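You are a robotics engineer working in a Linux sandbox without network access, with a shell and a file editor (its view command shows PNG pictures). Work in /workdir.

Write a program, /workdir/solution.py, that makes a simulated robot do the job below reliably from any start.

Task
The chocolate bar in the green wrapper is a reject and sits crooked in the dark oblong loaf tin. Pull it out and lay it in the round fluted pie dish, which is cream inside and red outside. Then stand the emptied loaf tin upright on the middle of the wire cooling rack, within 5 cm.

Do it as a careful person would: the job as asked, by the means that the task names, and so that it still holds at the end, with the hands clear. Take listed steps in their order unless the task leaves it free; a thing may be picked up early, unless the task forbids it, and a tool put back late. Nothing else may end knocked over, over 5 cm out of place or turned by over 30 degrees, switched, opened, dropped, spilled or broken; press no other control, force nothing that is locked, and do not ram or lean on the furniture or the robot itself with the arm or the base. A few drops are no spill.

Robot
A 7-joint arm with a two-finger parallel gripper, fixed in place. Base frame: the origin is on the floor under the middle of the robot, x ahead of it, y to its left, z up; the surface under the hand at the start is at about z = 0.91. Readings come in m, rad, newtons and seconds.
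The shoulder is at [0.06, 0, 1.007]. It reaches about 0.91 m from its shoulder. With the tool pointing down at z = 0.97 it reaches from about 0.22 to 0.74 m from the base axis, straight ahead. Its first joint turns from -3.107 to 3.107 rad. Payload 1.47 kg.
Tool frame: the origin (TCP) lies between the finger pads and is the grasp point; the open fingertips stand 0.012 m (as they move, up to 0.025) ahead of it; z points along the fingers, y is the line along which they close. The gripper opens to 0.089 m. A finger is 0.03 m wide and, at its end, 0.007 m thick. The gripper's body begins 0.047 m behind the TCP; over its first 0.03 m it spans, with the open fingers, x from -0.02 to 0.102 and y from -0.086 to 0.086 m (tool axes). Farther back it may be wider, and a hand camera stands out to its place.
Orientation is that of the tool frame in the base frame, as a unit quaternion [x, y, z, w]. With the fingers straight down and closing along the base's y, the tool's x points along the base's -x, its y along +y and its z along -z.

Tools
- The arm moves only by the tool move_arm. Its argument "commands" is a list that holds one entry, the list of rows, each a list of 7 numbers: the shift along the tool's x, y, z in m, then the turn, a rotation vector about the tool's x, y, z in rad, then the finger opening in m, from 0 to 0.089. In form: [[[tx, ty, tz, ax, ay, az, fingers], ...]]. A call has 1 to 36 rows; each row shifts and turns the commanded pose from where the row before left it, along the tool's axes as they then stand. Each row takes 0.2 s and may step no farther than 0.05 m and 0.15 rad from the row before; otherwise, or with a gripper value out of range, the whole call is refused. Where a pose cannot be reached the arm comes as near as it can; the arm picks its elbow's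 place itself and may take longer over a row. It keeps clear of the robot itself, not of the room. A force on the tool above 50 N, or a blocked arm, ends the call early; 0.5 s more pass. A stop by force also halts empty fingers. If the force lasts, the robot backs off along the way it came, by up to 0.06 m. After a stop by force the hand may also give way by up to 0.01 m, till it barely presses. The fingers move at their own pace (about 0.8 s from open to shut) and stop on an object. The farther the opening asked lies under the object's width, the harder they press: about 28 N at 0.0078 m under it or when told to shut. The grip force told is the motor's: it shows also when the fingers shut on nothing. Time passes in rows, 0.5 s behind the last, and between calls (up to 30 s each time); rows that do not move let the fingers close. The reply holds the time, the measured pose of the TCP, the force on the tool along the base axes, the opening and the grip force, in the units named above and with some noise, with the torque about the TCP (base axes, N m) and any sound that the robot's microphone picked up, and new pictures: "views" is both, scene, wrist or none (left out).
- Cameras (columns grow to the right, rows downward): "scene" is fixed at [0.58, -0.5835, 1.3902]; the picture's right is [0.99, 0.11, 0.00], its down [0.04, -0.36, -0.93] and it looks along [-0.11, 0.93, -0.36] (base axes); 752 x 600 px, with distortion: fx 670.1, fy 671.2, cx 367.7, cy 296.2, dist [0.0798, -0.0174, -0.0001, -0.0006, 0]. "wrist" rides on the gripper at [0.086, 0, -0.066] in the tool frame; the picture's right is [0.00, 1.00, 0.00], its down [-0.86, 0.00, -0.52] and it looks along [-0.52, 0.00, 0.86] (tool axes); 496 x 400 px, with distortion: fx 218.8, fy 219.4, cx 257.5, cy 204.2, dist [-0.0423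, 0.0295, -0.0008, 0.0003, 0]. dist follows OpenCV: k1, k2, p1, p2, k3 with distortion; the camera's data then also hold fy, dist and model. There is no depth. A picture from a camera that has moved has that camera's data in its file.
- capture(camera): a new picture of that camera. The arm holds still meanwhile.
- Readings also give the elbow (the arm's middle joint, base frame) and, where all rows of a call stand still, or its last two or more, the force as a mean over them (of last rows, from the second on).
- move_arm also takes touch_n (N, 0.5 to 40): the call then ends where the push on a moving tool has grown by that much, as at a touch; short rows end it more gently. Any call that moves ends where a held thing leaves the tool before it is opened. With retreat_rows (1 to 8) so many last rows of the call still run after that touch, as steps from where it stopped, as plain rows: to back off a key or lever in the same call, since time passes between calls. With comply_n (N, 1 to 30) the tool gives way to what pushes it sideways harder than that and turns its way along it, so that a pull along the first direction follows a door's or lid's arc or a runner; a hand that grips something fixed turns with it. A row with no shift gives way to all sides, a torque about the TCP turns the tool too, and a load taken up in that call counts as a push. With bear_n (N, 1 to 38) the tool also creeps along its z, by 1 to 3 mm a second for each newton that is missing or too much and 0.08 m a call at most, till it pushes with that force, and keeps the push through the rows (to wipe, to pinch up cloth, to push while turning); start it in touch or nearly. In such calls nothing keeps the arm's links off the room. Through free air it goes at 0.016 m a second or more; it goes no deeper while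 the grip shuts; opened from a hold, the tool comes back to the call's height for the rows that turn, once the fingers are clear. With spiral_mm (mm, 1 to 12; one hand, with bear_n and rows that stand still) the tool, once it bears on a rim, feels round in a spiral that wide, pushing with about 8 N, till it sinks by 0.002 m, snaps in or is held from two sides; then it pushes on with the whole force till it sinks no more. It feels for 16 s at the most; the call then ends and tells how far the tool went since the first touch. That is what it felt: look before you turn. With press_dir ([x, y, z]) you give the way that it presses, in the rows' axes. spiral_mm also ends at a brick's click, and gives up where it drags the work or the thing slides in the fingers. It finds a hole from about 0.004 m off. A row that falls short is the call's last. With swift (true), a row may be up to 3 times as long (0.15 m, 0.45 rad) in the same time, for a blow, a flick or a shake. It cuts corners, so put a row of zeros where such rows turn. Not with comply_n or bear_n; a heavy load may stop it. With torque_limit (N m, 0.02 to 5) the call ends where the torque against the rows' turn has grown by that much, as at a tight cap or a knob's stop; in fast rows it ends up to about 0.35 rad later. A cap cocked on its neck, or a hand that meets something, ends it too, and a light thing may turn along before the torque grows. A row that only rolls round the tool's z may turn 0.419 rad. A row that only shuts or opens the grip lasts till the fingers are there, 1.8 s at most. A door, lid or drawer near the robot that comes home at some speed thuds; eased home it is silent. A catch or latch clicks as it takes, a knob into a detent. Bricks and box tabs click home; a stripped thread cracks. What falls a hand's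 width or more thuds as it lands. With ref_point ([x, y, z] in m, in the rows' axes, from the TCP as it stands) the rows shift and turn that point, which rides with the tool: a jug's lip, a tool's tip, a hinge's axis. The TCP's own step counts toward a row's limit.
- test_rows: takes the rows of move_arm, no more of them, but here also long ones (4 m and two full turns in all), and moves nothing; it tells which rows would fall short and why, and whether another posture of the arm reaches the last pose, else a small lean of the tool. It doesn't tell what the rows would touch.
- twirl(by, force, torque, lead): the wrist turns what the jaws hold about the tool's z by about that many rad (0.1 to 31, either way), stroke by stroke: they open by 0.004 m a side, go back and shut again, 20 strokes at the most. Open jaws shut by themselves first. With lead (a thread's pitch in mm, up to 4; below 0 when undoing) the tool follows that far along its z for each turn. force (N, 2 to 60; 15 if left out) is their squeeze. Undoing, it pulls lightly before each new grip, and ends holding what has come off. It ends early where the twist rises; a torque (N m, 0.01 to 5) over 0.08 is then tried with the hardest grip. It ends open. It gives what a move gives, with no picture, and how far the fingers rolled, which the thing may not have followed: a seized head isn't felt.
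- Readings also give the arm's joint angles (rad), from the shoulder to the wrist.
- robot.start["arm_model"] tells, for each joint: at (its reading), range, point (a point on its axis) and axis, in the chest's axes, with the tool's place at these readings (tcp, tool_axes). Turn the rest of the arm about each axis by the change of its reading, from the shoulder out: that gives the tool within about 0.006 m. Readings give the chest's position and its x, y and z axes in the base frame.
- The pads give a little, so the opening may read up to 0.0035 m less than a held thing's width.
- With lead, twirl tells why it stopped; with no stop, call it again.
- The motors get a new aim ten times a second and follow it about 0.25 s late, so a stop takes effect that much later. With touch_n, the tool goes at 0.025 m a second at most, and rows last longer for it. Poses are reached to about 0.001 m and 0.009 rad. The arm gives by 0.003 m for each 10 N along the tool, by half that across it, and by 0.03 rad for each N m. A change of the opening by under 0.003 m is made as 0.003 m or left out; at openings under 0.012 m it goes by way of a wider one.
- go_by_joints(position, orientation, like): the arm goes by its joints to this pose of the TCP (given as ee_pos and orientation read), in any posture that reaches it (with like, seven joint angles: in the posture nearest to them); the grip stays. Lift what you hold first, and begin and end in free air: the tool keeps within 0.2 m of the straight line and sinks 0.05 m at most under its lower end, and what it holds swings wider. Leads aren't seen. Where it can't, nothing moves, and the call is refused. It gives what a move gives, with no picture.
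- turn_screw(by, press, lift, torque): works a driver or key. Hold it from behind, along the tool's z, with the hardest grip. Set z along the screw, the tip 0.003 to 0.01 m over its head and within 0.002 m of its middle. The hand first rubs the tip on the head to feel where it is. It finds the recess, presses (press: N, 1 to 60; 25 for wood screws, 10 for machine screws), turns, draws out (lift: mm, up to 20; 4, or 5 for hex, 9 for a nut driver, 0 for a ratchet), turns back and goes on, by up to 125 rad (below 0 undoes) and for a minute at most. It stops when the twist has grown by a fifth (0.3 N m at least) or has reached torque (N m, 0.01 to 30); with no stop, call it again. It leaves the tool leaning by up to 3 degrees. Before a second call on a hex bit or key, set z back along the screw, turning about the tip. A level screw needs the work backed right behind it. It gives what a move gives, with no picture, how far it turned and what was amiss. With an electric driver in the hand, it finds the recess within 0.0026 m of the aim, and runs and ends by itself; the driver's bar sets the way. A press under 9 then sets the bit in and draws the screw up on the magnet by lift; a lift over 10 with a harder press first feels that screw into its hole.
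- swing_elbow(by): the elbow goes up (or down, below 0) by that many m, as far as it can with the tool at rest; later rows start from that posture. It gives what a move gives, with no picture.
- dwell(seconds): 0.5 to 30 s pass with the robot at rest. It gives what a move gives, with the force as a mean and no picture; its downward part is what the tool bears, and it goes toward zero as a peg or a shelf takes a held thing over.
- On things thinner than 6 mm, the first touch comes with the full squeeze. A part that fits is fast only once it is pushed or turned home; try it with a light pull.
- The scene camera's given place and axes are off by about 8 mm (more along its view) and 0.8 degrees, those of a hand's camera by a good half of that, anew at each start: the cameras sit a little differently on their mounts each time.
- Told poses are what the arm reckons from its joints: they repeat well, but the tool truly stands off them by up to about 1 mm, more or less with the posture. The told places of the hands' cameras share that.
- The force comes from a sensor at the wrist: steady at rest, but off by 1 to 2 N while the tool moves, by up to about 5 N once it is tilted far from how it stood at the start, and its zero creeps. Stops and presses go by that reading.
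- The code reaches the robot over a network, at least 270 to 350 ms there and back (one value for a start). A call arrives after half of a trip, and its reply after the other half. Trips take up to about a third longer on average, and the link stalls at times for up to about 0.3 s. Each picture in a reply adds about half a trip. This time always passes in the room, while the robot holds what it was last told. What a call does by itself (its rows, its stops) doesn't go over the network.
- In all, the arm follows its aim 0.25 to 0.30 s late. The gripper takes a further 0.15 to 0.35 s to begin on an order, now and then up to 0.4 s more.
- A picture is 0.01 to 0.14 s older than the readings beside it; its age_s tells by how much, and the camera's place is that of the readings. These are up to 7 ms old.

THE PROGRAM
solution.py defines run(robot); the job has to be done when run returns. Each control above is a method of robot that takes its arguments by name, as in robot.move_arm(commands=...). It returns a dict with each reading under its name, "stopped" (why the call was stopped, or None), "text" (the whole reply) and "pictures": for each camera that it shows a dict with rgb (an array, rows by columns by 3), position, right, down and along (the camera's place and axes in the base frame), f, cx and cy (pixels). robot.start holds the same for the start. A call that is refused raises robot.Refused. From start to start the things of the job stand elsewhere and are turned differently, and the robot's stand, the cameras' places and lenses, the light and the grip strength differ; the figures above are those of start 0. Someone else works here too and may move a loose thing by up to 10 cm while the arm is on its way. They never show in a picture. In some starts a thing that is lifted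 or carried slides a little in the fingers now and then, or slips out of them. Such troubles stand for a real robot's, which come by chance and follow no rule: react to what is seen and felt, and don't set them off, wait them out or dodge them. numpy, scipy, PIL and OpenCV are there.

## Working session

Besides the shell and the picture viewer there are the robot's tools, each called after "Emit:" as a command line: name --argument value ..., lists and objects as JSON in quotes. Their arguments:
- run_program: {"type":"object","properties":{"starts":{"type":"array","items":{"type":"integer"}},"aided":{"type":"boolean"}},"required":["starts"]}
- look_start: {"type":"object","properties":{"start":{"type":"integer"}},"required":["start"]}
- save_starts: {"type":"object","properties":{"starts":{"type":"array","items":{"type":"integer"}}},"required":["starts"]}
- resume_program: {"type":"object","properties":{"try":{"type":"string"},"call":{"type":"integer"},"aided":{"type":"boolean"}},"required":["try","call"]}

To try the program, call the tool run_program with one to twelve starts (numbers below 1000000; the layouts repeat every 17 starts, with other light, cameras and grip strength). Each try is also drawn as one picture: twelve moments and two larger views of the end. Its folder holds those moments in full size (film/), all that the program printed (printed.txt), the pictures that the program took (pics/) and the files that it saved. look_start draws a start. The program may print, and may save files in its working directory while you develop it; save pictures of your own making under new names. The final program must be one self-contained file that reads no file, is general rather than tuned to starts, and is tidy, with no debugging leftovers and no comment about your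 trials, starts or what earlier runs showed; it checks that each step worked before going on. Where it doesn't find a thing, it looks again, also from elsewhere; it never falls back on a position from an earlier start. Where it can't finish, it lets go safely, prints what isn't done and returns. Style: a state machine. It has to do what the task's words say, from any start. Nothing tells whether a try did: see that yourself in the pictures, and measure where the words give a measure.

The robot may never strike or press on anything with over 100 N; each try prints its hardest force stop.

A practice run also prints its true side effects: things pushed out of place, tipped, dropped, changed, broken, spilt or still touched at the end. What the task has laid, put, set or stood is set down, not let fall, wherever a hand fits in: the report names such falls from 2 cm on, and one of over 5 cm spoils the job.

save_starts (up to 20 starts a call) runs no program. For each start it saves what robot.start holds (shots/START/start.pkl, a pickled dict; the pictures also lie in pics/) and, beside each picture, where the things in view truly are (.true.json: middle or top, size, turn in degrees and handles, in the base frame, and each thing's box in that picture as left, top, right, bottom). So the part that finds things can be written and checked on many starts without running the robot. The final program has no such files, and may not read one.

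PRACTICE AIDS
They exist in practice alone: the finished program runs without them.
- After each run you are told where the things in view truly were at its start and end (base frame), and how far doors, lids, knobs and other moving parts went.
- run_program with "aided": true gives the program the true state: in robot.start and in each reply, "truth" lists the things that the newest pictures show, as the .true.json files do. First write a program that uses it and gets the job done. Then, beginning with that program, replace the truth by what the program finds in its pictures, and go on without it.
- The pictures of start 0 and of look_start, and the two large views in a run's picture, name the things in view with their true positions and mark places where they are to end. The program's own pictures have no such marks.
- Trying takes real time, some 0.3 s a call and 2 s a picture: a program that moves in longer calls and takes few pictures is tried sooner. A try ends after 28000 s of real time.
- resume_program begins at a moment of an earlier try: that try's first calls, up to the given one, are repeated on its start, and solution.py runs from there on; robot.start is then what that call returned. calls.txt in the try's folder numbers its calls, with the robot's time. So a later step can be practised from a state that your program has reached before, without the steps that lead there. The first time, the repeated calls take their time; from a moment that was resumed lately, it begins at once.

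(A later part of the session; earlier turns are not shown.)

```bash
cd /workdir && cat solution.py | sed -n 1,700p
```

```text
"""Move the rejected chocolate bar from the loaf tin to the pie dish, then stand the tin on the rack.

Things are found by fitting their known shapes to the camera pictures. A state machine does the
job; every state checks its result and goes back to looking when the world isn't as expected.
Poses are 4 x 4 matrices in the base frame, lengths in m, angles in rad.
"""
import enum
import itertools
from collections import Counter, namedtuple

import cv2
import numpy as np
from scipy.optimize import least_squares
from scipy.spatial.transform import Rotation

# ---------------------------------------------------------------------------------------------
# Geometry
# ---------------------------------------------------------------------------------------------

UP = np.array([0.0, 0.0, 1.0])


def shift(x=0.0, y=0.0, z=0.0):
    pose = np.eye(4)
    pose[:3, 3] = x, y, z
    return pose


def turn(x=0.0, y=0.0, z=0.0):
    """The pure rotation with this rotation vector."""
    pose = np.eye(4)
    pose[:3, :3] = cv2.Rodrigues(np.array([x, y, z], float))[0]
    return pose


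def standing(x, y, z, yaw):
    return shift(x, y, z) @ turn(z=yaw)


def nudged(pose, step):
    """The pose shifted by step[:3] and turned by step[3:], both in its own axes."""
    return pose @ shift(*step[:3]) @ turn(*step[3:])


def inverse(pose):
    return np.linalg.inv(pose)


def place(pose):
    return pose[:3, 3]


def carry(pose, points):
    return points @ pose[:3, :3].T + place(pose)


def difference(a, b):
    """The step that nudges pose a onto pose b."""
    step = inverse(a) @ b
    return np.r_[place(step), Rotation.from_matrix(step[:3, :3]).as_rotvec()]


def apart(a, b):
    """Horizontal distance between two poses."""
    return float(np.hypot(*(place(a) - place(b))[:2]))


def wrap(angle):
    return (angle + np.pi) % (2 * np.pi) - np.pi


def tilt(pose):
    return float(np.arccos(np.clip(pose[2, 2], -1, 1)))


def lean_and_heading(pose):
    """Split an orientation into a turn about the vertical and a level rotation vector after it."""
    axis = np.cross(UP, pose[:3, 2])
    lean = axis * tilt(pose) / max(np.linalg.norm(axis), 1e-9)
    level = turn(*-lean) @ pose
    return lean, np.arctan2(level[1, 0], level[0, 0])


def heading(pose):
    return lean_and_heading(pose)[1]


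def ring(length, width, radius, z, per_corner=5):
    """Corners of a level rounded rectangle."""
    points = []
    for quarter, (sx, sy) in enumerate([(1, 1), (-1, 1), (-1, -1), (1, -1)]):
        for angle in (quarter + np.linspace(0, 1, per_corner)) * np.pi / 2:
            points.append([sx * (length / 2 - radius) + radius * np.cos(angle),
                           sy * (width / 2 - radius) + radius * np.sin(angle), z])
    return np.array(points)


def circle(radius, z, count=40):
    angles = np.linspace(0, 2 * np.pi, count, endpoint=False)
    return np.c_[radius * np.cos(angles), radius * np.sin(angles), np.full(count, z)]


def resampled(loop, spacing):
    """Evenly spaced points along a closed polygon."""
    loop = np.vstack([loop, loop[:1]])
    run = np.r_[0, np.cumsum(np.linalg.norm(np.diff(loop, axis=0), axis=1))]
    at = np.linspace(0, run[-1], max(int(run[-1] / spacing), 8), endpoint=False)
    return np.stack([np.interp(at, run, column) for column in loop.T], axis=1)


def skin(loops, spacing=0.006):
    return np.vstack([resampled(loop, spacing) for loop in loops])


def corners(low, high):
    return np.array(list(itertools.product(*zip(low, high))))


# ---------------------------------------------------------------------------------------------
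# The things of the job. The bar's origin is its middle, the others' the middle of their foot;
# x runs along the length.
# ---------------------------------------------------------------------------------------------

COUNTER_Z = 0.91

BAR_LENGTH, BAR_WIDTH, BAR_THICKNESS = 0.165, 0.076, 0.013
BAR_BODY_LENGTH = 0.138
BAR_HULL = np.vstack([ring(BAR_BODY_LENGTH, BAR_WIDTH - inset, 0.002, side * z, 2)
                      for inset, z in [(0.0, 0.004), (0.005, BAR_THICKNESS / 2)] for side in (-1, 1)]
                     + [ring(BAR_LENGTH, BAR_WIDTH - 0.003, 0.0005, 0.0, 2)])

TIN_LENGTH, TIN_WIDTH, TIN_HEIGHT = 0.25, 0.13, 0.07
TIN_FLANGE, TIN_TAPER = 0.009, 0.011


def tin_wall(z):
    inset = 2 * (TIN_FLANGE + TIN_TAPER * (1 - z / TIN_HEIGHT))
    return ring(TIN_LENGTH - inset, TIN_WIDTH - inset, 0.008, z)


TIN_RIM = ring(TIN_LENGTH, TIN_WIDTH, 0.017, TIN_HEIGHT - 0.001)
TIN_HULL = np.vstack([TIN_RIM, tin_wall(0.002)])
TIN_SKIN = skin([TIN_RIM] + [tin_wall(z) for z in np.linspace(0, TIN_HEIGHT, 11)])

DISH_RADIUS, DISH_HEIGHT = 0.127, 0.046
DISH_FLOOR_RADIUS, DISH_FLOOR, DISH_WALL = 0.098, 0.007, 0.008
DISH_RIM = circle(DISH_RADIUS, DISH_HEIGHT)
DISH_SKIN = skin([circle(r, DISH_FLOOR) for r in np.arange(0.005, DISH_FLOOR_RADIUS, 0.01)]
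                 + [circle(r, z) for r, z in np.linspace([DISH_FLOOR_RADIUS, DISH_FLOOR],
                                                         [DISH_RADIUS - DISH_WALL, DISH_HEIGHT], 6)]
                 + [DISH_RIM])

RACK_LENGTH, RACK_WIDTH, RACK_HEIGHT = 0.40, 0.26, 0.018
WIRE_PITCH = 0.0135
RACK_RIM = ring(RACK_LENGTH, RACK_WIDTH, 0.012, RACK_HEIGHT)

# ---------------------------------------------------------------------------------------------
# The arm and its hand
# ---------------------------------------------------------------------------------------------

DOWN = turn(x=np.pi)
SHOULDER = np.array([0.06, 0.0, 1.007])
UPPER_ARM, FOREARM = 0.298, 0.351
UPPER_CRANK, FOREARM_CRANK = 0.178, 0.222    # between each link's line and its roll axis
WRIST_BACK, WRIST_ASIDE = 0.247, 0.076      # from the TCP to the wrist joint
WRIST_NEAREST, WRIST_FARTHEST = 0.24, 0.638  # from the shoulder
EASY_ROLL = 2.5                              # beyond this the last joint nears its limit
OPEN, SHUT = 0.089, 0.0
FINGER_WIDTH = 0.03
CAMERA_PLACE = np.array([0.0865, 0.0, -0.067])
MAX_ROWS = 36
FREE_AIR_Z = 1.12                            # from here up the empty hand clears the things of the job


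def fingertip(opening):
    """How far the fingertips stand ahead of the TCP; they swing on links."""
    return -0.030 + np.sqrt(0.055 ** 2 - (opening / 2 - 0.009) ** 2)


def finger_boxes(opening):
    tip, face, half = fingertip(opening), opening / 2, FINGER_WIDTH / 2
    boxes = []
    for thickness, front, back in [(0.007, 0.0, 0.015), (0.012, 0.015, 0.036),
                                   (0.020, 0.036, 0.059), (0.042, 0.059, 0.10)]:
        boxes.append(([-half, face, tip - back], [half, face + thickness, tip - front]))
        boxes.append(([-half, -face - thickness, tip - back], [half, -face, tip - front]))
    return boxes


PALM_BOX = ([-0.02, -0.05, -0.07], [0.04, 0.05, -0.047])
BODY_BOXES = [PALM_BOX, ([-0.04, -0.055, -0.16], [0.04, 0.055, -0.06]),
              ([0.04, -0.018, -0.11], [0.102, 0.018, -0.047]),
              ([-0.07, -0.025, -0.14], [-0.04, 0.025, -0.08])]


def clearance(tool, boxes, obstacles):
    """The least distance from these boxes of the hand to the counter and the obstacle points."""
    points = carry(inverse(tool), obstacles)
    points = points[np.linalg.norm(points, axis=1) < 0.2]
    least = np.inf
    for low, high in boxes:
        least = min(least, carry(tool, corners(low, high))[:, 2].min() - COUNTER_Z)
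        if len(points):
            outside = np.maximum(np.maximum(low - points, points - high), 0)
            least = min(least, np.sqrt((outside ** 2).sum(axis=1).min()))
    return least


def azimuth(point):
    return np.arctan2(point[1] - SHOULDER[1], point[0] - SHOULDER[0])


def roll(tool):
    """About the last joint's angle at this pose: 0 with the camera on the side away from the robot."""
    return wrap(azimuth(place(tool) - WRIST_BACK * tool[:3, 2]) - heading(tool @ DOWN))


def wrist_joint(tool):
    along = tool[:3, 2]
    flange = place(tool) - WRIST_BACK * along
    inward = SHOULDER + 0.25 * UP - flange
    inward -= along * (inward @ along)
    return flange + WRIST_ASIDE * inward / max(np.linalg.norm(inward), 1e-9)


def spare_reach(tool):
    """How far the wrist is from the ends of its range at this pose; below 0 it is out of reach."""
    distance = np.linalg.norm(wrist_joint(tool) - SHOULDER)
    return min(WRIST_FARTHEST - distance, distance - WRIST_NEAREST)


def opposite_angle(side, first, second):
    """The angle that faces `side` in a triangle."""
    return np.arccos(np.clip((first ** 2 + second ** 2 - side ** 2) / (2 * first * second), -1, 1))


def posture(tool):
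    """About the joint angles at this pose with the elbow up; the sixth is the wrist's bend."""
    reach = wrist_joint(tool) - SHOULDER
    distance, bearing = np.linalg.norm(reach), np.arctan2(reach[1], reach[0])
    upper_slope = np.arcsin(reach[2] / distance) + opposite_angle(FOREARM, UPPER_ARM, distance)
    elbow = np.pi - opposite_angle(distance, UPPER_ARM, FOREARM) + FOREARM_CRANK
    forearm = (turn(z=bearing) @ turn(y=elbow - upper_slope))[:3, 0]
    bend = np.arccos(np.clip(forearm @ tool[:3, 2], -1, 1))
    return [bearing, np.pi / 2 - UPPER_CRANK - upper_slope, 0.0, elbow + UPPER_CRANK, 0.0, bend, roll(tool)]


def strain(tool, reserve=0.03):
    """A cost for poses near the arm's limits or with a straight wrist, infinite out of reach."""
    spare = spare_reach(tool)
    if spare < 0:
        return np.inf
    return (20 * max(reserve - spare, 0) + 6 * max(abs(roll(tool)) - EASY_ROLL, 0)
            + 8 * max(0.5 - posture(tool)[5], 0))


class Arm:
    """Moves the tool between poses and keeps the newest readings."""

    def __init__(self, robot):
        self.robot = robot
        self.reply = robot.start
        self.opening = OPEN

    @property
    def tool(self):
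        pose = shift(*self.reply["ee_pos"])
        pose[:3, :3] = Rotation.from_quat(self.reply["orientation"]).as_matrix()
        return pose

    @property
    def width(self):
        return self.reply["grip_width"]

    @property
    def roll(self):
        """The tool's roll, counted on the side on which the last joint is wound."""
        joint = self.reply["joint angles"][6]
        return joint + wrap(roll(self.tool) - joint)

    def send(self, steps, **options):
        rows = [[*map(float, step), self.opening] for step in steps]
        self.reply = self.robot.move_arm(commands=[rows], **options)
        return not self.reply["stopped"]

    def set_opening(self, opening):
        self.opening = float(np.clip(opening, SHUT, OPEN))
        self.send(np.zeros((3, 6)))

    def way_to(self, goal, grip):
        """A function from 0..1 to the tool's poses on the way to the goal.

        The frame in which the tool has the pose `grip` goes straight and leans evenly. It turns
        the way round that keeps the last joint within its range.
        """
        start = self.tool
        first, last = start @ inverse(grip), goal @ inverse(grip)
        (lean0, heading0), (lean1, heading1) = lean_and_heading(first), lean_and_heading(last)
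        swing = wrap(azimuth(place(goal)) - azimuth(place(start))) - (roll(goal) - self.roll)
        swing += wrap(heading1 - heading0 - swing)

        def at(part):
            return (shift(*(place(first) + part * (place(last) - place(first))))
                    @ turn(*(lean0 + part * (lean1 - lean0))) @ turn(z=heading0 + part * swing) @ grip)
        return at

    def go(self, goal, speed=0.2, spin=0.65, grip=DOWN, **feel):
        """Move to the goal; True if the tool got there. `feel` holds move_arm's force options."""
        way = self.way_to(goal, grip)
        probes = [way(part) for part in np.linspace(0, 1, 13)]
        steps = np.array([difference(a, b) for a, b in zip(probes, probes[1:])])
        seconds = 12 * max(np.linalg.norm(steps[:, :3], axis=1).max() / speed,
                           np.linalg.norm(steps[:, 3:], axis=1).max() / spin)
        count = int(seconds / 0.2) + 1
        ramp = [] if feel else [1 / 3, 2 / 3]
        calls = int(np.ceil(count / (MAX_ROWS - 5)))
        pace = np.cumsum([0] + ramp + [1] * int(np.ceil(count / calls)) + ramp[::-1] + [0])
        for call in range(calls):
            poses = [way((call + part) / calls) for part in pace / pace[-1]]
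            if not self.send([difference(a, b) for a, b in zip(poses, poses[1:])], **feel):
                return False
        return self.is_at(goal)

    def is_at(self, goal):
        miss = difference(self.tool, goal)
        return np.linalg.norm(miss[:3]) < 0.008 and np.linalg.norm(miss[3:]) < 0.05

    def rise(self, height):
        """Go straight up until the TCP is at least this high."""
        gain = height - place(self.tool)[2]
        if gain > 0.002:
            self.go(shift(z=gain) @ self.tool)

    def travel(self, goal):
        """Take the empty hand to the goal through the free air, keeping the elbow up."""
        self.rise(FREE_AIR_Z)
        above = shift(z=max(FREE_AIR_Z - place(goal)[2], 0)) @ goal
        try:
            self.reply = self.robot.go_by_joints(position=place(above).tolist(),
                                                 orientation=Rotation.from_matrix(above[:3, :3]).as_quat().tolist(),
                                                 like=[float(angle) for angle in posture(above)])
        except self.robot.Refused:
            self.go(above)
        return self.is_at(goal) or self.go(goal)

    def wrench(self):
        """The force and the torque on the resting tool, as two rows."""
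        self.reply = self.robot.dwell(seconds=0.8)
        return np.array([self.reply["ft_force"], self.reply["moment"]])

    def picture(self, camera):
        return self.robot.capture(camera=camera)["pictures"][camera]


# ---------------------------------------------------------------------------------------------
# Seeing
# ---------------------------------------------------------------------------------------------

MOUNT_ERROR = np.array([0.005, 0.005, 0.008, 0.009, 0.009, 0.009])
UPRIGHT = np.array([1.0, 1.0, 0.0, 0.0, 0.0, 1.0])      # how freely a fit may shift and turn a thing
LEVEL = np.array([1.0, 1.0, 1.0, 0.0, 0.0, 1.0])
LOOSE = np.array([1.0, 1.0, 1.0, 1.0, 1.0, 1.0])
IN_HAND = np.array([0.01, 0.0, 0.005, 0.0, 0.3, 0.0])
MAP_RANGE, MAP_CELL = 1.1, 0.005
MAP_AXIS = np.arange(-MAP_RANGE, MAP_RANGE + MAP_CELL / 2, MAP_CELL)


def disc(diameter):
    diameter = int(diameter) | 1
    return cv2.getStructuringElement(cv2.MORPH_ELLIPSE, (diameter, diameter))


def sample(image, pixels):
    """The image's values at these pixels (an array of x, y pairs); 0 outside it."""
    pixels = np.clip(pixels, -1e4, 1e4).astype(np.float32)
    grid = pixels.reshape(len(pixels), -1, 2)
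    return cv2.remap(image.astype(np.float32), grid, None, cv2.INTER_LINEAR).reshape(pixels.shape[:-1])


def sides(polygon):
    """Outward normals and offsets of the sides of a convex polygon from cv2.convexHull."""
    edges = np.roll(polygon, -1, axis=0) - polygon
    normals = np.c_[edges[:, 1], -edges[:, 0]] / np.maximum(np.hypot(*edges.T), 1e-9)[:, None]
< truncated lines 384-401 >
...ian(redness[grey]), green, blue - np.median((blue - green)[grey])


class View:
    """An undistorted picture with its colour measures and its camera's pose.

    `mount` is the correction of the camera's told pose, shared by all views of that camera.
    """

    def __init__(self, picture, mount):
        self.mount = mount
        self.told = shift(*picture["position"])
        self.told[:3, :3] = np.c_[picture["right"], picture["down"], picture["along"]]
        self.focal = np.array([picture["f"], picture.get("fy", picture["f"])])
        self.centre = np.array([picture["cx"], picture["cy"]])
        lens = np.array([[self.focal[0], 0, self.centre[0]], [0, self.focal[1], self.centre[1]], [0, 0, 1]])
        rgb = np.asarray(picture["rgb"], np.float32)
        grid, _ = cv2.initUndistortRectifyMap(lens, np.asarray(picture.get("dist", np.zeros(5)), float), None,
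                                              lens, rgb.shape[1::-1], cv2.CV_32FC2)
        self.free = np.all((grid > 2) & (grid < np.array(rgb.shape[1::-1]) - 3), axis=2)
        rgb = cv2.remap(cv2.GaussianBlur(rgb, (0, 0), 0.6), grid, None, cv2.INTER_LINEAR,
                        borderMode=cv2.BORDER_REPLICATE)
        red, green, blue = balanced(*np.moveaxis(np.log(rgb + 8), 2, 0))
        self.light = green
        self.blueness = blue - red
        self.redness = red - green
        self.greenness = np.minimum(green - blue, green - red + 0.35)

    @property
    def pose(self):
        return nudged(self.told, self.mount)

    def project(self, points):
        local = carry(inverse(self.pose), points)
        return local[:, :2] / np.maximum(local[:, 2:], 0.01) * self.focal + self.centre

    def ray(self, pixel):
        direction = self.pose[:3, :3] @ np.r_[(pixel - self.centre) / self.focal, 1]
        return direction / np.linalg.norm(direction)

    def outline(self, points):
        pixels = self.project(points)
        return pixels[cv2.convexHull(pixels.astype(np.float32), returnPoints=False)[:, 0]]

    def silhouette(self, points, margin=0):
        """A mask of the points' convex hull, grown (or shrunk) by a margin in pixels."""
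        mask = np.zeros(self.free.shape, np.uint8)
        cv2.fillConvexPoly(mask, np.round(self.outline(points)).astype(np.int32), 1)
        return (cv2.dilate if margin > 0 else cv2.erode)(mask, disc(2 * abs(margin))) > 0

    def hide(self, points, margin):
        self.free &= ~self.silhouette(points, margin)

    def hide_hand(self, tool, opening):
        for low, high in finger_boxes(opening) + [PALM_BOX]:
            self.hide(carry(tool, corners(low, high)), 10)

    def share(self, mask, *shapes):
        """How much the mask covers of the visible area that lies within all of these shapes."""
        inside = np.all([self.free] + [self.silhouette(points, -6) for points in shapes], axis=0)
        return (mask & inside).sum() / max(inside.sum(), 1)

    def counter_mask(self):
        return cv2.blur(self.blueness, (3, 3)) > 0.24

    def colour_mask(self):
        """What is too blue, red or brown to be the tin."""
        return np.abs(cv2.blur(self.blueness, (3, 3))) > 0.24

    def counter_light(self):
        counter = self.counter_mask() & self.free
        return np.percentile(self.light[counter if counter.sum() > 500 else self.free], 60)

    def pale_mask(self):
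        return (self.light > self.counter_light() + 0.3) & (self.blueness < 0.1)

    def bar_mask(self):
        """The green wrapper: the largest cluster of green that lies at working height within reach."""
        greenish = (self.greenness > 0.25) & self.free
        green = cv2.morphologyEx((greenish & (self.redness < -0.3)).astype(np.uint8), cv2.MORPH_OPEN, disc(3))
        count, labels = cv2.connectedComponents(cv2.dilate(green, disc(25)))
        clusters = [(labels == label) & (green > 0) for label in range(1, count)]
        for cluster in sorted(clusters, key=np.sum, reverse=True):
            spot = self.spot(np.argwhere(cluster).mean(axis=0)[::-1], COUNTER_Z + 0.04)
            if cluster.sum() >= 60 and spot is not None and np.hypot(*spot[:2]) < MAP_RANGE:
                _, parts = cv2.connectedComponents(greenish.astype(np.uint8))
                near = cv2.dilate(cluster.astype(np.uint8), disc(15)) > 0
                return np.isin(parts, np.unique(parts[cluster])) & near
        return None

    def spot(self, pixel, z):
        """Where the pixel's ray meets this level, or None."""
        origin, direction = place(self.pose), self.ray(pixel)
        return origin + direction * (z - origin[2]) / direction[2] if direction[2] < -0.05 else None

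    def from_above(self, image, z):
        """The image laid on this level: a map with rows along y and columns along x, 0 where unseen."""
        x, y = np.meshgrid(MAP_AXIS, MAP_AXIS)
        points = np.c_[x.ravel(), y.ravel(), np.full(x.size, z)]
        ahead = carry(inverse(self.pose), points)[:, 2] > 0.02
        pixels = np.where(ahead[:, None], self.project(points), -10)
        return sample(image * self.free, pixels.reshape(*x.shape, 2))


# Coarse search: evidence for a thing is laid on the level of its rim, and its footprint is slid over it.

def wire_evidence(view):
    """Toward +1 among thin grey lines on the blue counter, toward -1 on the bare counter, 0 elsewhere."""
    pitch = WIRE_PITCH * view.focal[0] / max(place(view.pose)[2] - COUNTER_Z - RACK_HEIGHT, 0.1)
    ground = cv2.morphologyEx(view.blueness, cv2.MORPH_CLOSE, disc(max(5, 0.7 * pitch)))
    blue = (cv2.erode(ground, disc(3)) > 0.15) & view.free
    window = (int(1.3 * pitch) | 1,) * 2
    density = cv2.blur((ground - view.blueness) * blue, window) / np.maximum(cv2.blur(1.0 * blue, window), 0.3)
    return blue * np.clip(density / (0.008 * min(pitch, 7) / 1.4) - 1, -0.7, 0.7) / 0.7


def footprint(rim, yaw, inset, outset):
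    """A filter that averages over the part of the plane between these distances outside the turned rim."""
    half = int((np.hypot(*rim[:, :2].T).max() + outset) / MAP_CELL) + 2
    axis = np.arange(-half, half + 1) * MAP_CELL
    distance = beyond(carry(turn(z=yaw), rim)[:, :2], np.stack(np.meshgrid(axis, axis), axis=-1).reshape(-1, 2))
    weights = np.clip(np.minimum(distance - inset, outset - distance) / MAP_CELL + 0.5, 0, 1)
    return (weights / weights.sum()).reshape(len(axis), -1).astype(np.float32)


def search(kind, views, near=None, within=0.2, ruled_out=()):
    """(score, rough pose) where the views speak best for a thing of this kind; with `near`, around that pose."""
    foot = COUNTER_Z if near is None else place(near)[2]
    maps = [[view.from_above(image, foot + kind.rim[0, 2]) for image in kind.evidence(view)] for view in views]
    inner, outer = np.clip(np.sum(maps, axis=0), -1, 1)
    x, y = np.meshgrid(MAP_AXIS, MAP_AXIS)
    penalty = np.where(np.abs(np.hypot(x - SHOULDER[0], y) - 0.55) < 0.35, 0.0, np.inf)
    for pose in ruled_out:
        penalty[np.hypot(x - pose[0, 3], y - pose[1, 3]) < 0.08] = np.inf
    if near is not None:
        distance = np.hypot(x - near[0, 3], y - near[1, 3])
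        penalty += np.where(distance < within, 0.1 * distance, np.inf)

    def best_at(yaw):
        score = (cv2.filter2D(inner, -1, footprint(kind.rim, yaw, -1.0, 0.0), borderType=cv2.BORDER_CONSTANT)
                 + cv2.filter2D(outer, -1, footprint(kind.rim, yaw, 0.0, 0.025), borderType=cv2.BORDER_CONSTANT)
                 ) / 2 - penalty
        cell = np.unravel_index(np.argmax(score), score.shape)
        return float(score[cell]), x[cell], y[cell], yaw

    yaws = [0.0]
    if kind.oblong:
        yaws = max(map(best_at, np.radians(np.arange(0, 180, 9))))[3] + np.radians([-4, -2, 0, 2, 4])
    score, best_x, best_y, yaw = max(map(best_at, yaws))
    return score, standing(best_x, best_y, foot, yaw)


def tin_evidence(view):
    """The tin is dark grey, perhaps with the bar in it; the counter around it is blue even through the rack."""
    blue = np.clip((cv2.GaussianBlur(view.blueness, (0, 0), 2) - 0.11) / 0.07, -1, 1)
    unlike = (blue < 0) & ((view.light > view.counter_light() + 0.8) | (view.redness > 0.1) | (view.blueness < -0.15))
    return np.where(view.greenness > 0.25, 1.0, np.where(unlike, -0.5, -blue)), np.where(unlike, 0.2, blue)


def dish_evidence(view):
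    """The dish is pale, perhaps with the bar in it, and has red or the blue counter around it."""
    pale = view.pale_mask() & (view.redness < 0.2)
    green, ground = view.greenness > 0.25, view.counter_mask() | (view.redness > 0.5)
    return np.where(green, 0.5, np.where(pale, 1.0, -1.0)), np.where(ground, 1.0, np.where(pale, -1.0, 0.2))


def rack_evidence(view):
    """The rack shows wires, perhaps with the tin on them, but nothing broad and pale."""
    wires = wire_evidence(view)
    pale = cv2.morphologyEx(view.pale_mask().astype(np.uint8), cv2.MORPH_OPEN, disc(11)) > 0
    return np.where(pale, -1.0, wires), -wires


# `evidence(view)` gives two images: how well each pixel suits the thing's inside, and its surroundings.
Kind = namedtuple("Kind", "name rim oblong evidence least_score distance")
TIN = Kind("loaf tin", TIN_RIM, True, tin_evidence, 0.35, 0.30)
DISH = Kind("pie dish", DISH_RIM, False, dish_evidence, 0.25, 0.35)
RACK = Kind("cooling rack", RACK_RIM, True, rack_evidence, 0.22, 0.40)


# Fine fits: a shape's outline is drawn onto edges in the pictures.

Fit = namedtuple("Fit", "pose support points")


def edges_near(view, outline, outside, reach, contrast):
    """(edge pixels, number of places searched): where the `outside` image rises across the outline."""
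    normals, offsets = sides(outline)
    pixels = resampled(outline, 3.0)
    pixels = pixels[sample(view.free, pixels) > 0.99]
    if not len(pixels):
        return pixels, 0
    normals = normals[(pixels @ normals.T - offsets).argmax(axis=1)]
    steps = np.arange(-reach - 3, reach + 3.1, 0.5)
    lines = pixels[:, None] + steps[:, None] * normals[:, None]
    tangents = normals[:, None, ::-1] * [-1, 1]
    profile = sum(sample(outside, lines + aside * tangents) for aside in (-1, 0, 1)) / 3
    seen = sample(view.free, lines) > 0.99
    rise = cv2.GaussianBlur(profile, (9, 1), 1.5)
    rise = np.where(seen[:, 6:] & seen[:, :-6], rise[:, 6:] - rise[:, :-6], 0)
    steps = steps[3:-3]
    peak = np.argmax((rise * (1 - 0.4 * np.abs(steps) / reach))[:, 1:-1], axis=1) + 1
    before, top, after = (rise[np.arange(len(peak)), peak + k] for k in (-1, 0, 1))
    fine = np.clip(0.5 * (after - before) / np.maximum(2 * top - before - after, 1e-6), -1, 1)
    found = pixels + (steps[peak] + 0.5 * fine)[:, None] * normals
    return found[top > contrast], len(pixels)


def softened(misses, scale):
    """Residuals whose squares give a Cauchy loss."""
    return scale * np.sign(misses) * np.sqrt(np.log1p((misses / scale) ** 2))


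def settle(shape, pose, freedom, views, pixels, scale, mount=None):
    """(pose, cost) that lays the shape's outline on each view's pixels.

    With `mount`, that camera correction is fitted too and is changed in place.
    """
    free = np.flatnonzero(freedom)

    def posed(values):
        step = np.zeros(6)
        step[free] = values[:len(free)]
        if mount is not None:
            mount[:] = values[len(free):]
        return nudged(pose, step)

    def residuals(values):
        points = carry(posed(values), shape)
        parts = [softened(beyond(view.outline(points), found), scale) for view, found in zip(views, pixels)]
        parts.append(values[:len(free)] / freedom[free])
        if mount is not None:
            parts.append(2 * mount / MOUNT_ERROR)
        return np.concatenate(parts)

    def slopes(values):
        base = residuals(values)
        return np.stack([(residuals(values + 2e-5 * unit) - base) / 2e-5 for unit in np.eye(len(values))], axis=1)

    first = np.r_[np.zeros(len(free)), [] if mount is None else mount]
    result = least_squares(residuals, first, slopes, x_scale="jac", max_nfev=30, ftol=1e-4)
    return posed(result.x), result.cost


def fit_edges(shape, pose, freedom, views, outside, contrast, mount=None, reaches=(12, 6, 3, 3)):
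    """Fit the shape to the edges where `outside(view)` rises; support is the share of outline that agrees."""
    for reach in reaches:
        points = carry(pose, shape)
        searches = [edges_near(view, view.outline(points), outside(view), reach, contrast) for view in views]
        pixels = [found for found, _ in searches]
        if sum(map(len, pixels)) < 15:
            return Fit(pose, 0.0, 0)
        pose, _ = settle(shape, pose, freedom, views, pixels, reach / 3, mount)
    agreeing = [np.sum(np.abs(beyond(view.outline(carry(pose, shape)), found)) < 1.5 + 0.3 / distance_to(view, pose))
                for view, found in zip(views, pixels)]
    support = min(count / max(searched, 1) for count, (_, searched) in zip(agreeing, searches))
    return Fit(pose, support, sum(agreeing))


def distance_to(view, pose):
    return np.linalg.norm(place(view.pose) - place(pose))


def fit_tin(pose, views, freedom=UPRIGHT, mount=None):
    def colour(view):
        return cv2.morphologyEx(np.clip(np.abs(view.blueness), 0, 0.45), cv2.MORPH_CLOSE, disc(5))
    return fit_edges(TIN_HULL, pose, freedom, views, colour, 0.07, mount)


def fit_dish(pose, views):
    return fit_edges(DISH_RIM, pose, UPRIGHT * [1, 1, 1, 1, 1, 0], views, lambda view: -view.light, 0.25)


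def fit_glimpsed_dish(last, views):
    """The best fit near the dish's last pose, where each view shows no more than a piece of its rim."""
    rough = search(DISH, views, last, within=0.13)[1]
    offsets = itertools.product(np.linspace(-0.04, 0.04, 5), repeat=2)
    fits = [fit_dish(rough @ shift(*offset), [view]) for offset in offsets for view in views]
    return max(fits, key=lambda fit: fit.points * fit.support)


def bar_boundary(view):
    """Pixels along the wrapper's convex outline, without those where something of ours cuts it off."""
    mask = view.bar_mask()
    if mask is None:
        return None
    hull = cv2.convexHull(np.argwhere(mask)[:, ::-1].astype(np.float32))[:, 0].astype(float)
    pixels = resampled(hull, max(cv2.arcLength(hull.astype(np.float32), True) / 120, 1.0))
    pixels = pixels[sample(cv2.erode(view.free.astype(np.uint8), disc(7)), pixels) > 0.99]
    touching = sample(cv2.dilate(mask.astype(np.uint8), disc(9)), pixels) > 0.5 if len(pixels) else []
    return pixels[touching] if np.sum(touching) >= 20 else None


def fit_bar(views, guesses, freedom=LOOSE):
    """The best fit of the bar to the wrapper's outline in all views, begun from each guess."""
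    pixels = [bar_boundary(view) for view in views]
    if any(found is None for found in pixels):
        return None
    tries = [settle(BAR_HULL, guess, freedom, views, pixels, 6.0) for guess in guesses]
    tries = [settle(BAR_HULL, pose, freedom, views, pixels, 1.5) for pose, _ in sorted(tries, key=lambda t: t[1])[:4]]
```

```bash
cd /workdir && sed -n 378,404p solution.py; echo ......; sed -n 700,995p solution.py
```

```text
def sides(polygon):
    """Outward normals and offsets of the sides of a convex polygon from cv2.convexHull."""
    edges = np.roll(polygon, -1, axis=0) - polygon
    normals = np.c_[edges[:, 1], -edges[:, 0]] / np.maximum(np.hypot(*edges.T), 1e-9)[:, None]
    return normals, (normals * polygon).sum(axis=1)


def beyond(polygon, pixels):
    """How far each pixel lies outside the convex polygon; below 0 inside."""
    normals, offsets = sides(polygon)
    return (pixels @ normals.T - offsets).max(axis=1)


def balanced(red, green, blue):
    """Logarithmic colour channels without the cast, judged by dull areas much less blue than the counter."""
    blueness, redness = blue - red, red - green
    dull = ((blueness > -0.4) & (blueness < max(np.percentile(blueness, 97), 0.4) - 0.3)
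            & (np.abs(redness) < 0.25) & (green > 2.9) & (green < 4.7))
    grey = cv2.erode(dull.astype(np.uint8), disc(9)) > 0
    if not grey.any():
        return red, green, blue
    return red - np.median(redness[grey]), green, blue - np.median((blue - green)[grey])


class View:
......
    tries = [settle(BAR_HULL, pose, freedom, views, pixels, 1.5) for pose, _ in sorted(tries, key=lambda t: t[1])[:4]]
    pose, _ = min(tries, key=lambda attempt: attempt[1])
    agreeing = [np.abs(beyond(view.outline(carry(pose, BAR_HULL)), found)) < 1.0 + 0.35 / distance_to(view, pose)
                for view, found in zip(views, pixels)]
    if pose[2, 2] < 0:
        pose = pose @ DOWN
    return Fit(pose, min(np.mean(part) for part in agreeing), sum(map(np.sum, agreeing)))


def fit_resting_bar(views, guesses):
    """Like fit_bar, but a bar that is low and about level is taken to lie flat, and not under the counter."""
    fit = fit_bar(views, guesses)
    if fit is not None and lies_low(fit.pose) and tilt(fit.pose) < 0.2:
        flat = fit_bar(views, [standing(*place(fit.pose), heading(fit.pose))], LEVEL)
        if flat.support > fit.support - 0.1:
            flat.pose[2, 3] = max(flat.pose[2, 3], COUNTER_Z + BAR_THICKNESS / 2)
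            return flat
    return fit


def lies_low(bar):
    return place(bar)[2] < COUNTER_Z + 0.03


def spot_bar(view):
    """The bar's rough place as a pose, or None."""
    mask = view.bar_mask()
    return None if mask is None else shift(*view.spot(np.argwhere(mask).mean(axis=0)[::-1], COUNTER_Z + 0.04))


def bar_guesses(spot):
    """Ways in which the bar may lie at this spot: flat, leaning or on its edge."""
    return [spot @ turn(z=yaw) @ turn(y=slope) @ turn(x=bank) for yaw in np.radians([0, 45, 90, 135])
            for slope, bank in [(0, 0), (0.6, 0), (-0.6, 0), (0, 0.9), (0, -0.9)]]
# ---------------------------------------------------------------------------------------------
# Choosing poses. A grip is the tool's pose in the frame of the thing that it holds.
# ---------------------------------------------------------------------------------------------

VIEW_PITCH = 0.27           # the part of the wrist picture that the fingers leave free is centred here
BAR_STANDOFF, TIN_STANDOFF = 0.075, 0.07
BAR_LIFT, TIN_LIFT = 0.12, 0.07
TIN_OPENING = 0.045
TIN_GRIP_LEAN, TIN_GRIP_DEPTH = np.radians(23), 0.013


def cheapest(options):
    """The choice of least cost among (cost, choice) pairs; None if none is possible."""
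    cost, choice = min(options, key=lambda option: option[0], default=(np.inf, None))
    return choice if np.isfinite(cost) else None


def sighting(target, distance, slant, spin):
    """The tool's pose when the wrist camera looks at the target from above, slanting away from the robot."""
    sight = shift(*target) @ turn(z=azimuth(target)) @ turn(y=-slant) @ turn(z=-spin) @ shift(z=distance)
    return sight @ DOWN @ turn(y=VIEW_PITCH) @ shift(*-CAMERA_PLACE)


def viewpoint(target, distance, wanted_roll):
    """The most nearly plumb view of the target that the arm takes with ease."""
    options = []
    for slant, spin in itertools.product(np.radians([0, 8, 16, 24, 32, 40, 50]), np.linspace(-2.4, 2.4, 17)):
        tool = sighting(target, distance, slant, spin)
        options.append((strain(tool) + 3 * slant + abs(spin - wanted_roll), tool))
    return cheapest(options)


def lookout(bearing, side):
    """A high pose near the robot from which the wrist camera overlooks the counter in this direction."""
    target = np.r_[SHOULDER[:2] + 0.52 * np.array([np.cos(bearing), np.sin(bearing)]), COUNTER_Z]
    return sighting(target, 0.46, 0.35, side * np.pi / 2)


def bar_in_dish(dish, grip, present_roll):
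    """(cost, pose) of the best way to lay the bar, held with this grip, flat in the dish."""
    options = []
    for spin in np.linspace(-np.pi, np.pi, 24, endpoint=False):
        bar = standing(*place(dish) + (DISH_FLOOR + BAR_THICKNESS / 2) * UP, azimuth(place(dish)) + spin)
        tool = bar @ grip
        shortfall = max(-spare_reach(shift(z=BAR_LIFT) @ tool), 0)
        options.append((strain(tool, 0.06) + 100 * shortfall + 0.15 * abs(roll(tool) - present_roll), bar))
    cost, bar = min(options, key=lambda option: option[0])
    if clearance(bar @ grip, BODY_BOXES, carry(dish, DISH_SKIN)) < 0.008:
        cost = np.inf
    return cost, bar


def bar_grip(bar, dish, obstacles, missed):
    """(grip, opening) across the bar's width with which it can be both taken and laid down.

    `missed` lists the tool's poses at grips that failed; other places along the bar are preferred.
    """
    options = []
    for side, slant, along in itertools.product((0, np.pi), np.radians([0, 10, 20, 30, 40]),
                                                (0, 0.02, -0.02, 0.04, -0.04)):
        attitude = turn(z=side) @ DOWN @ turn(y=slant)
        lowest = fingertip(BAR_WIDTH) * np.cos(slant) + FINGER_WIDTH / 2 * np.sin(slant)
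        for overlap, opening in itertools.product((0.008, 0.003, -0.002, -0.005), (OPEN, BAR_WIDTH + 0.007)):
            grip = shift(along, 0, lowest - BAR_THICKNESS / 2 - overlap) @ attitude
            tool = bar @ grip
            cost = (strain(tool) + strain(shift(z=0.05) @ tool, 0.0) + 1.5 * slant + tilt(tool @ DOWN)
                    + 25 * abs(along) + 120 * (0.008 - overlap) + 150 * (OPEN - opening)
                    + sum(apart(tool, other) < 0.01 for other in missed))
            options.append((cost, grip, opening))
    best = (np.inf, None)
    for cost, grip, opening in sorted(options, key=lambda option: option[0]):
        if cost >= best[0]:
            break
        tool = bar @ grip
        if (tilt(tool @ DOWN) > 0.9 or spare_reach(tool @ shift(z=-BAR_STANDOFF)) < 0
                or clearance(tool, BODY_BOXES, obstacles) < 0.01):
            continue
        gap = min([clearance(tool, finger_boxes(BAR_WIDTH), obstacles)]
                  + [clearance(tool @ shift(z=-back), finger_boxes(opening), obstacles) for back in (0, 0.02, 0.045)])
        if gap >= 0.001:
            cost += 150 * max(0.006 - gap, 0) + bar_in_dish(dish, grip, roll(tool))[0]
            best = min(best, (cost, (grip, opening)), key=lambda option: option[0])
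    return best[1]


def straddles(tool, bar):
    """Whether the fingertips, once shut on the bar, would reach past the middle of its thickness."""
    tips = np.array([[side * FINGER_WIDTH / 2, 0.0, fingertip(BAR_WIDTH)] for side in (-1, 1)])
    return carry(inverse(bar) @ tool, tips)[:, 2].min() < -0.003


def tin_on_rack(rack, grip, present_roll):
    """(cost, pose) of the best way to stand the tin, held with this grip, on the rack's middle."""
    options = []
    for end, skew in itertools.product((0, np.pi), np.radians(np.arange(-90, 90, 15))):
        tin = rack @ standing(0, 0, RACK_HEIGHT, end + skew)
        tool = tin @ grip
        options.append((strain(tool, 0.06) + 0.4 * abs(roll(tool) - present_roll) + abs(skew), tin))
    return min(options, key=lambda option: option[0])


def tin_grip(tin, rack, obstacles):
    """A pinch on the middle of a long wall.

    The hand leans outward so far that its outer fingertip props the wall below the flange;
    the tin then hangs level instead of swinging about the flange.
    """
    options = []
    for wall, side in itertools.product((0, np.pi), repeat=2):
        grip = (turn(z=wall) @ shift(0, (TIN_WIDTH - TIN_FLANGE) / 2, TIN_HEIGHT - 0.002)
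                @ turn(x=-TIN_GRIP_LEAN) @ turn(z=side) @ DOWN @ shift(z=TIN_GRIP_DEPTH))
        tool = tin @ grip
        gap = clearance(tool, finger_boxes(TIN_OPENING) + BODY_BOXES, obstacles)
        cost = strain(tool) + strain(tool @ shift(z=-TIN_STANDOFF)) + tin_on_rack(rack, grip, roll(tool))[0]
        options.append((cost + 200 * max(0.02 - gap, 0) if gap > 0.002 else np.inf, grip))
    return cheapest(options)


def slackened(tool, grip):
    """The held tin's pose after as much sliding out and swinging about the flange as does no harm."""
    side = np.sign(place(grip)[1])
    flange = shift(0, side * TIN_WIDTH / 2, TIN_HEIGHT)
    return tool @ shift(z=0.02) @ inverse(grip) @ flange @ turn(x=side * 0.1) @ inverse(flange)


# ---------------------------------------------------------------------------------------------
# Finding things with the wrist camera
# ---------------------------------------------------------------------------------------------

SURVEYS = np.radians([-45, 0, 45]), np.radians([-80, -50, -20, 20, 50, 80])
WIDEST_BEARING = np.radians(80)
BAR_DISTANCE = 0.26


class Eyes:
    """Takes the camera to things and remembers where they were last seen."""

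    def __init__(self, arm):
        self.arm = arm
        self.home = azimuth(place(arm.tool))
        self.mount = np.zeros(6)
        self.poses = {}
        self.rack_located = False
        self.bar = None
        self.bar_views = []

    def __getitem__(self, kind):
        return self.poses[kind.name]

    def __setitem__(self, kind, pose):
        self.poses[kind.name] = pose

    def view(self):
        view = View(self.arm.picture("wrist"), self.mount)
        view.hide_hand(self.arm.tool, self.arm.width)
        return view

    def look(self, target, distance, wanted_roll=None):
        point = np.r_[place(target)[:2], COUNTER_Z + 0.04]
        goal = viewpoint(point, distance, self.arm.roll if wanted_roll is None else wanted_roll)
        if goal is not None:
            self.arm.travel(goal)
        return self.view()

    def survey(self, bearings):
        views, side = [], 1 if self.arm.roll > 0 else -1
        for bearing in np.unique(np.clip(self.home + bearings, -WIDEST_BEARING, WIDEST_BEARING)):
            self.arm.travel(lookout(bearing, side))
            views.append(self.view())
        return views

    def recognise(self, kind, view):
        """The thing's pose if this view shows it near its last place, else None."""
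        score, pose = search(kind, [view], self[kind])
        if score < kind.least_score:
            return None
        if kind is RACK:
            return pose
        fit = fit_dish(pose, [view]) if kind is DISH else self.fit_resting_tin(pose, view)
        among_wires = place(fit.pose)[2] > COUNTER_Z + RACK_HEIGHT / 4
        return fit.pose if fit.support > (0.3 if among_wires else 0.45) else None

    def fit_resting_tin(self, rough, view):
        """Fit the tin as it stands on the counter, on the rack, or aslant on the rack's edge."""
        pose = standing(*place(rough)[:2], COUNTER_Z, heading(rough))
        if self.rack_located:
            rim = carry(self[RACK], RACK_RIM)[:, :2]
            if beyond(rim, place(pose)[None, :2])[0] < 0:
                return fit_tin(shift(z=RACK_HEIGHT) @ pose, [view])
            if beyond(rim, carry(pose, tin_wall(0))[:, :2]).min() < 0:
                return fit_tin(shift(z=RACK_HEIGHT / 2) @ pose, [view], LOOSE)
        return fit_tin(pose, [view])

    def close_in(self, kind):
        """Look at the thing's last place, and again until it is in the middle of the view."""
        for _ in range(4):
            aim = self[kind]
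            view = self.look(aim, kind.distance)
            pose = self.recognise(kind, view)
            self[kind] = search(kind, [view], aim)[1] if pose is None else pose
            if apart(self[kind], aim) < 0.05:
                return pose is not None
        return False

    def find(self, kind):
        """Locate the tin, the dish or the rack; where it isn't, search the whole counter."""
        ruled_out = []
        while not self.close_in(kind):
            if len(ruled_out) == 3:
                return False
            self[kind] = search(kind, self.survey(SURVEYS[1]), ruled_out=ruled_out)[1]
            ruled_out.append(self[kind])
        self.rack_located |= kind is RACK
        return True

    def dish_fills_its_place(self, view):
        return view.share(view.counter_mask(), carry(self[DISH], DISH_RIM)) < 0.03

    def tin_fills_its_place(self, view):
        return view.share(view.colour_mask(), carry(self[TIN], TIN_HULL)) < 0.05

    def tin_has_stayed(self):
        """A close look: the tin fills its place in the picture and fits well nowhere else."""
        view = self.view()
        fit = fit_tin(search(TIN, [view], self[TIN])[1], [view])
        return self.tin_fills_its_place(view) and (fit.support < 0.55 or apart(fit.pose, self[TIN]) < 0.035)

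    def calibrate(self, rolls):
        """Fit the wrist camera's mount together with the tin, seen with the hand rolled several ways."""
        views = [self.look(self[TIN], TIN.distance, wanted_roll) for wanted_roll in rolls]
        fit = fit_tin(fit_tin(self[TIN], views, mount=self.mount).pose, views, mount=self.mount)
        if fit.support < 0.52:
            self.mount[:] = 0
            return False
        self[TIN] = fit.pose
        return True

    def bar_clues(self):
        """Places where the bar may be, from ever wider searches."""
        yield self.bar
        yield spot_bar(View(self.arm.picture("scene"), np.zeros(6)))
        for bearings in SURVEYS:
            yield from map(spot_bar, self.survey(bearings))

    def find_bar(self):
        """Locate the bar from two viewpoints, side by side."""
        for clue in self.bar_clues():
            spot = None if clue is None else spot_bar(self.look(clue, BAR_DISTANCE))
            if spot is None:
                continue
            views = [self.view() if apart(spot, clue) < 0.05 else self.look(spot, BAR_DISTANCE)]
            self.arm.go(max((self.arm.tool @ shift(y=step) for step in (-0.07, 0.07)), key=spare_reach))
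            views.append(self.view())
            fit = fit_resting_bar(views, bar_guesses(spot))
            if fit is not None and fit.support > 0.5:
                self.bar, self.bar_views = fit.pose, views
                return True
        return False


# ---------------------------------------------------------------------------------------------
# The job
```

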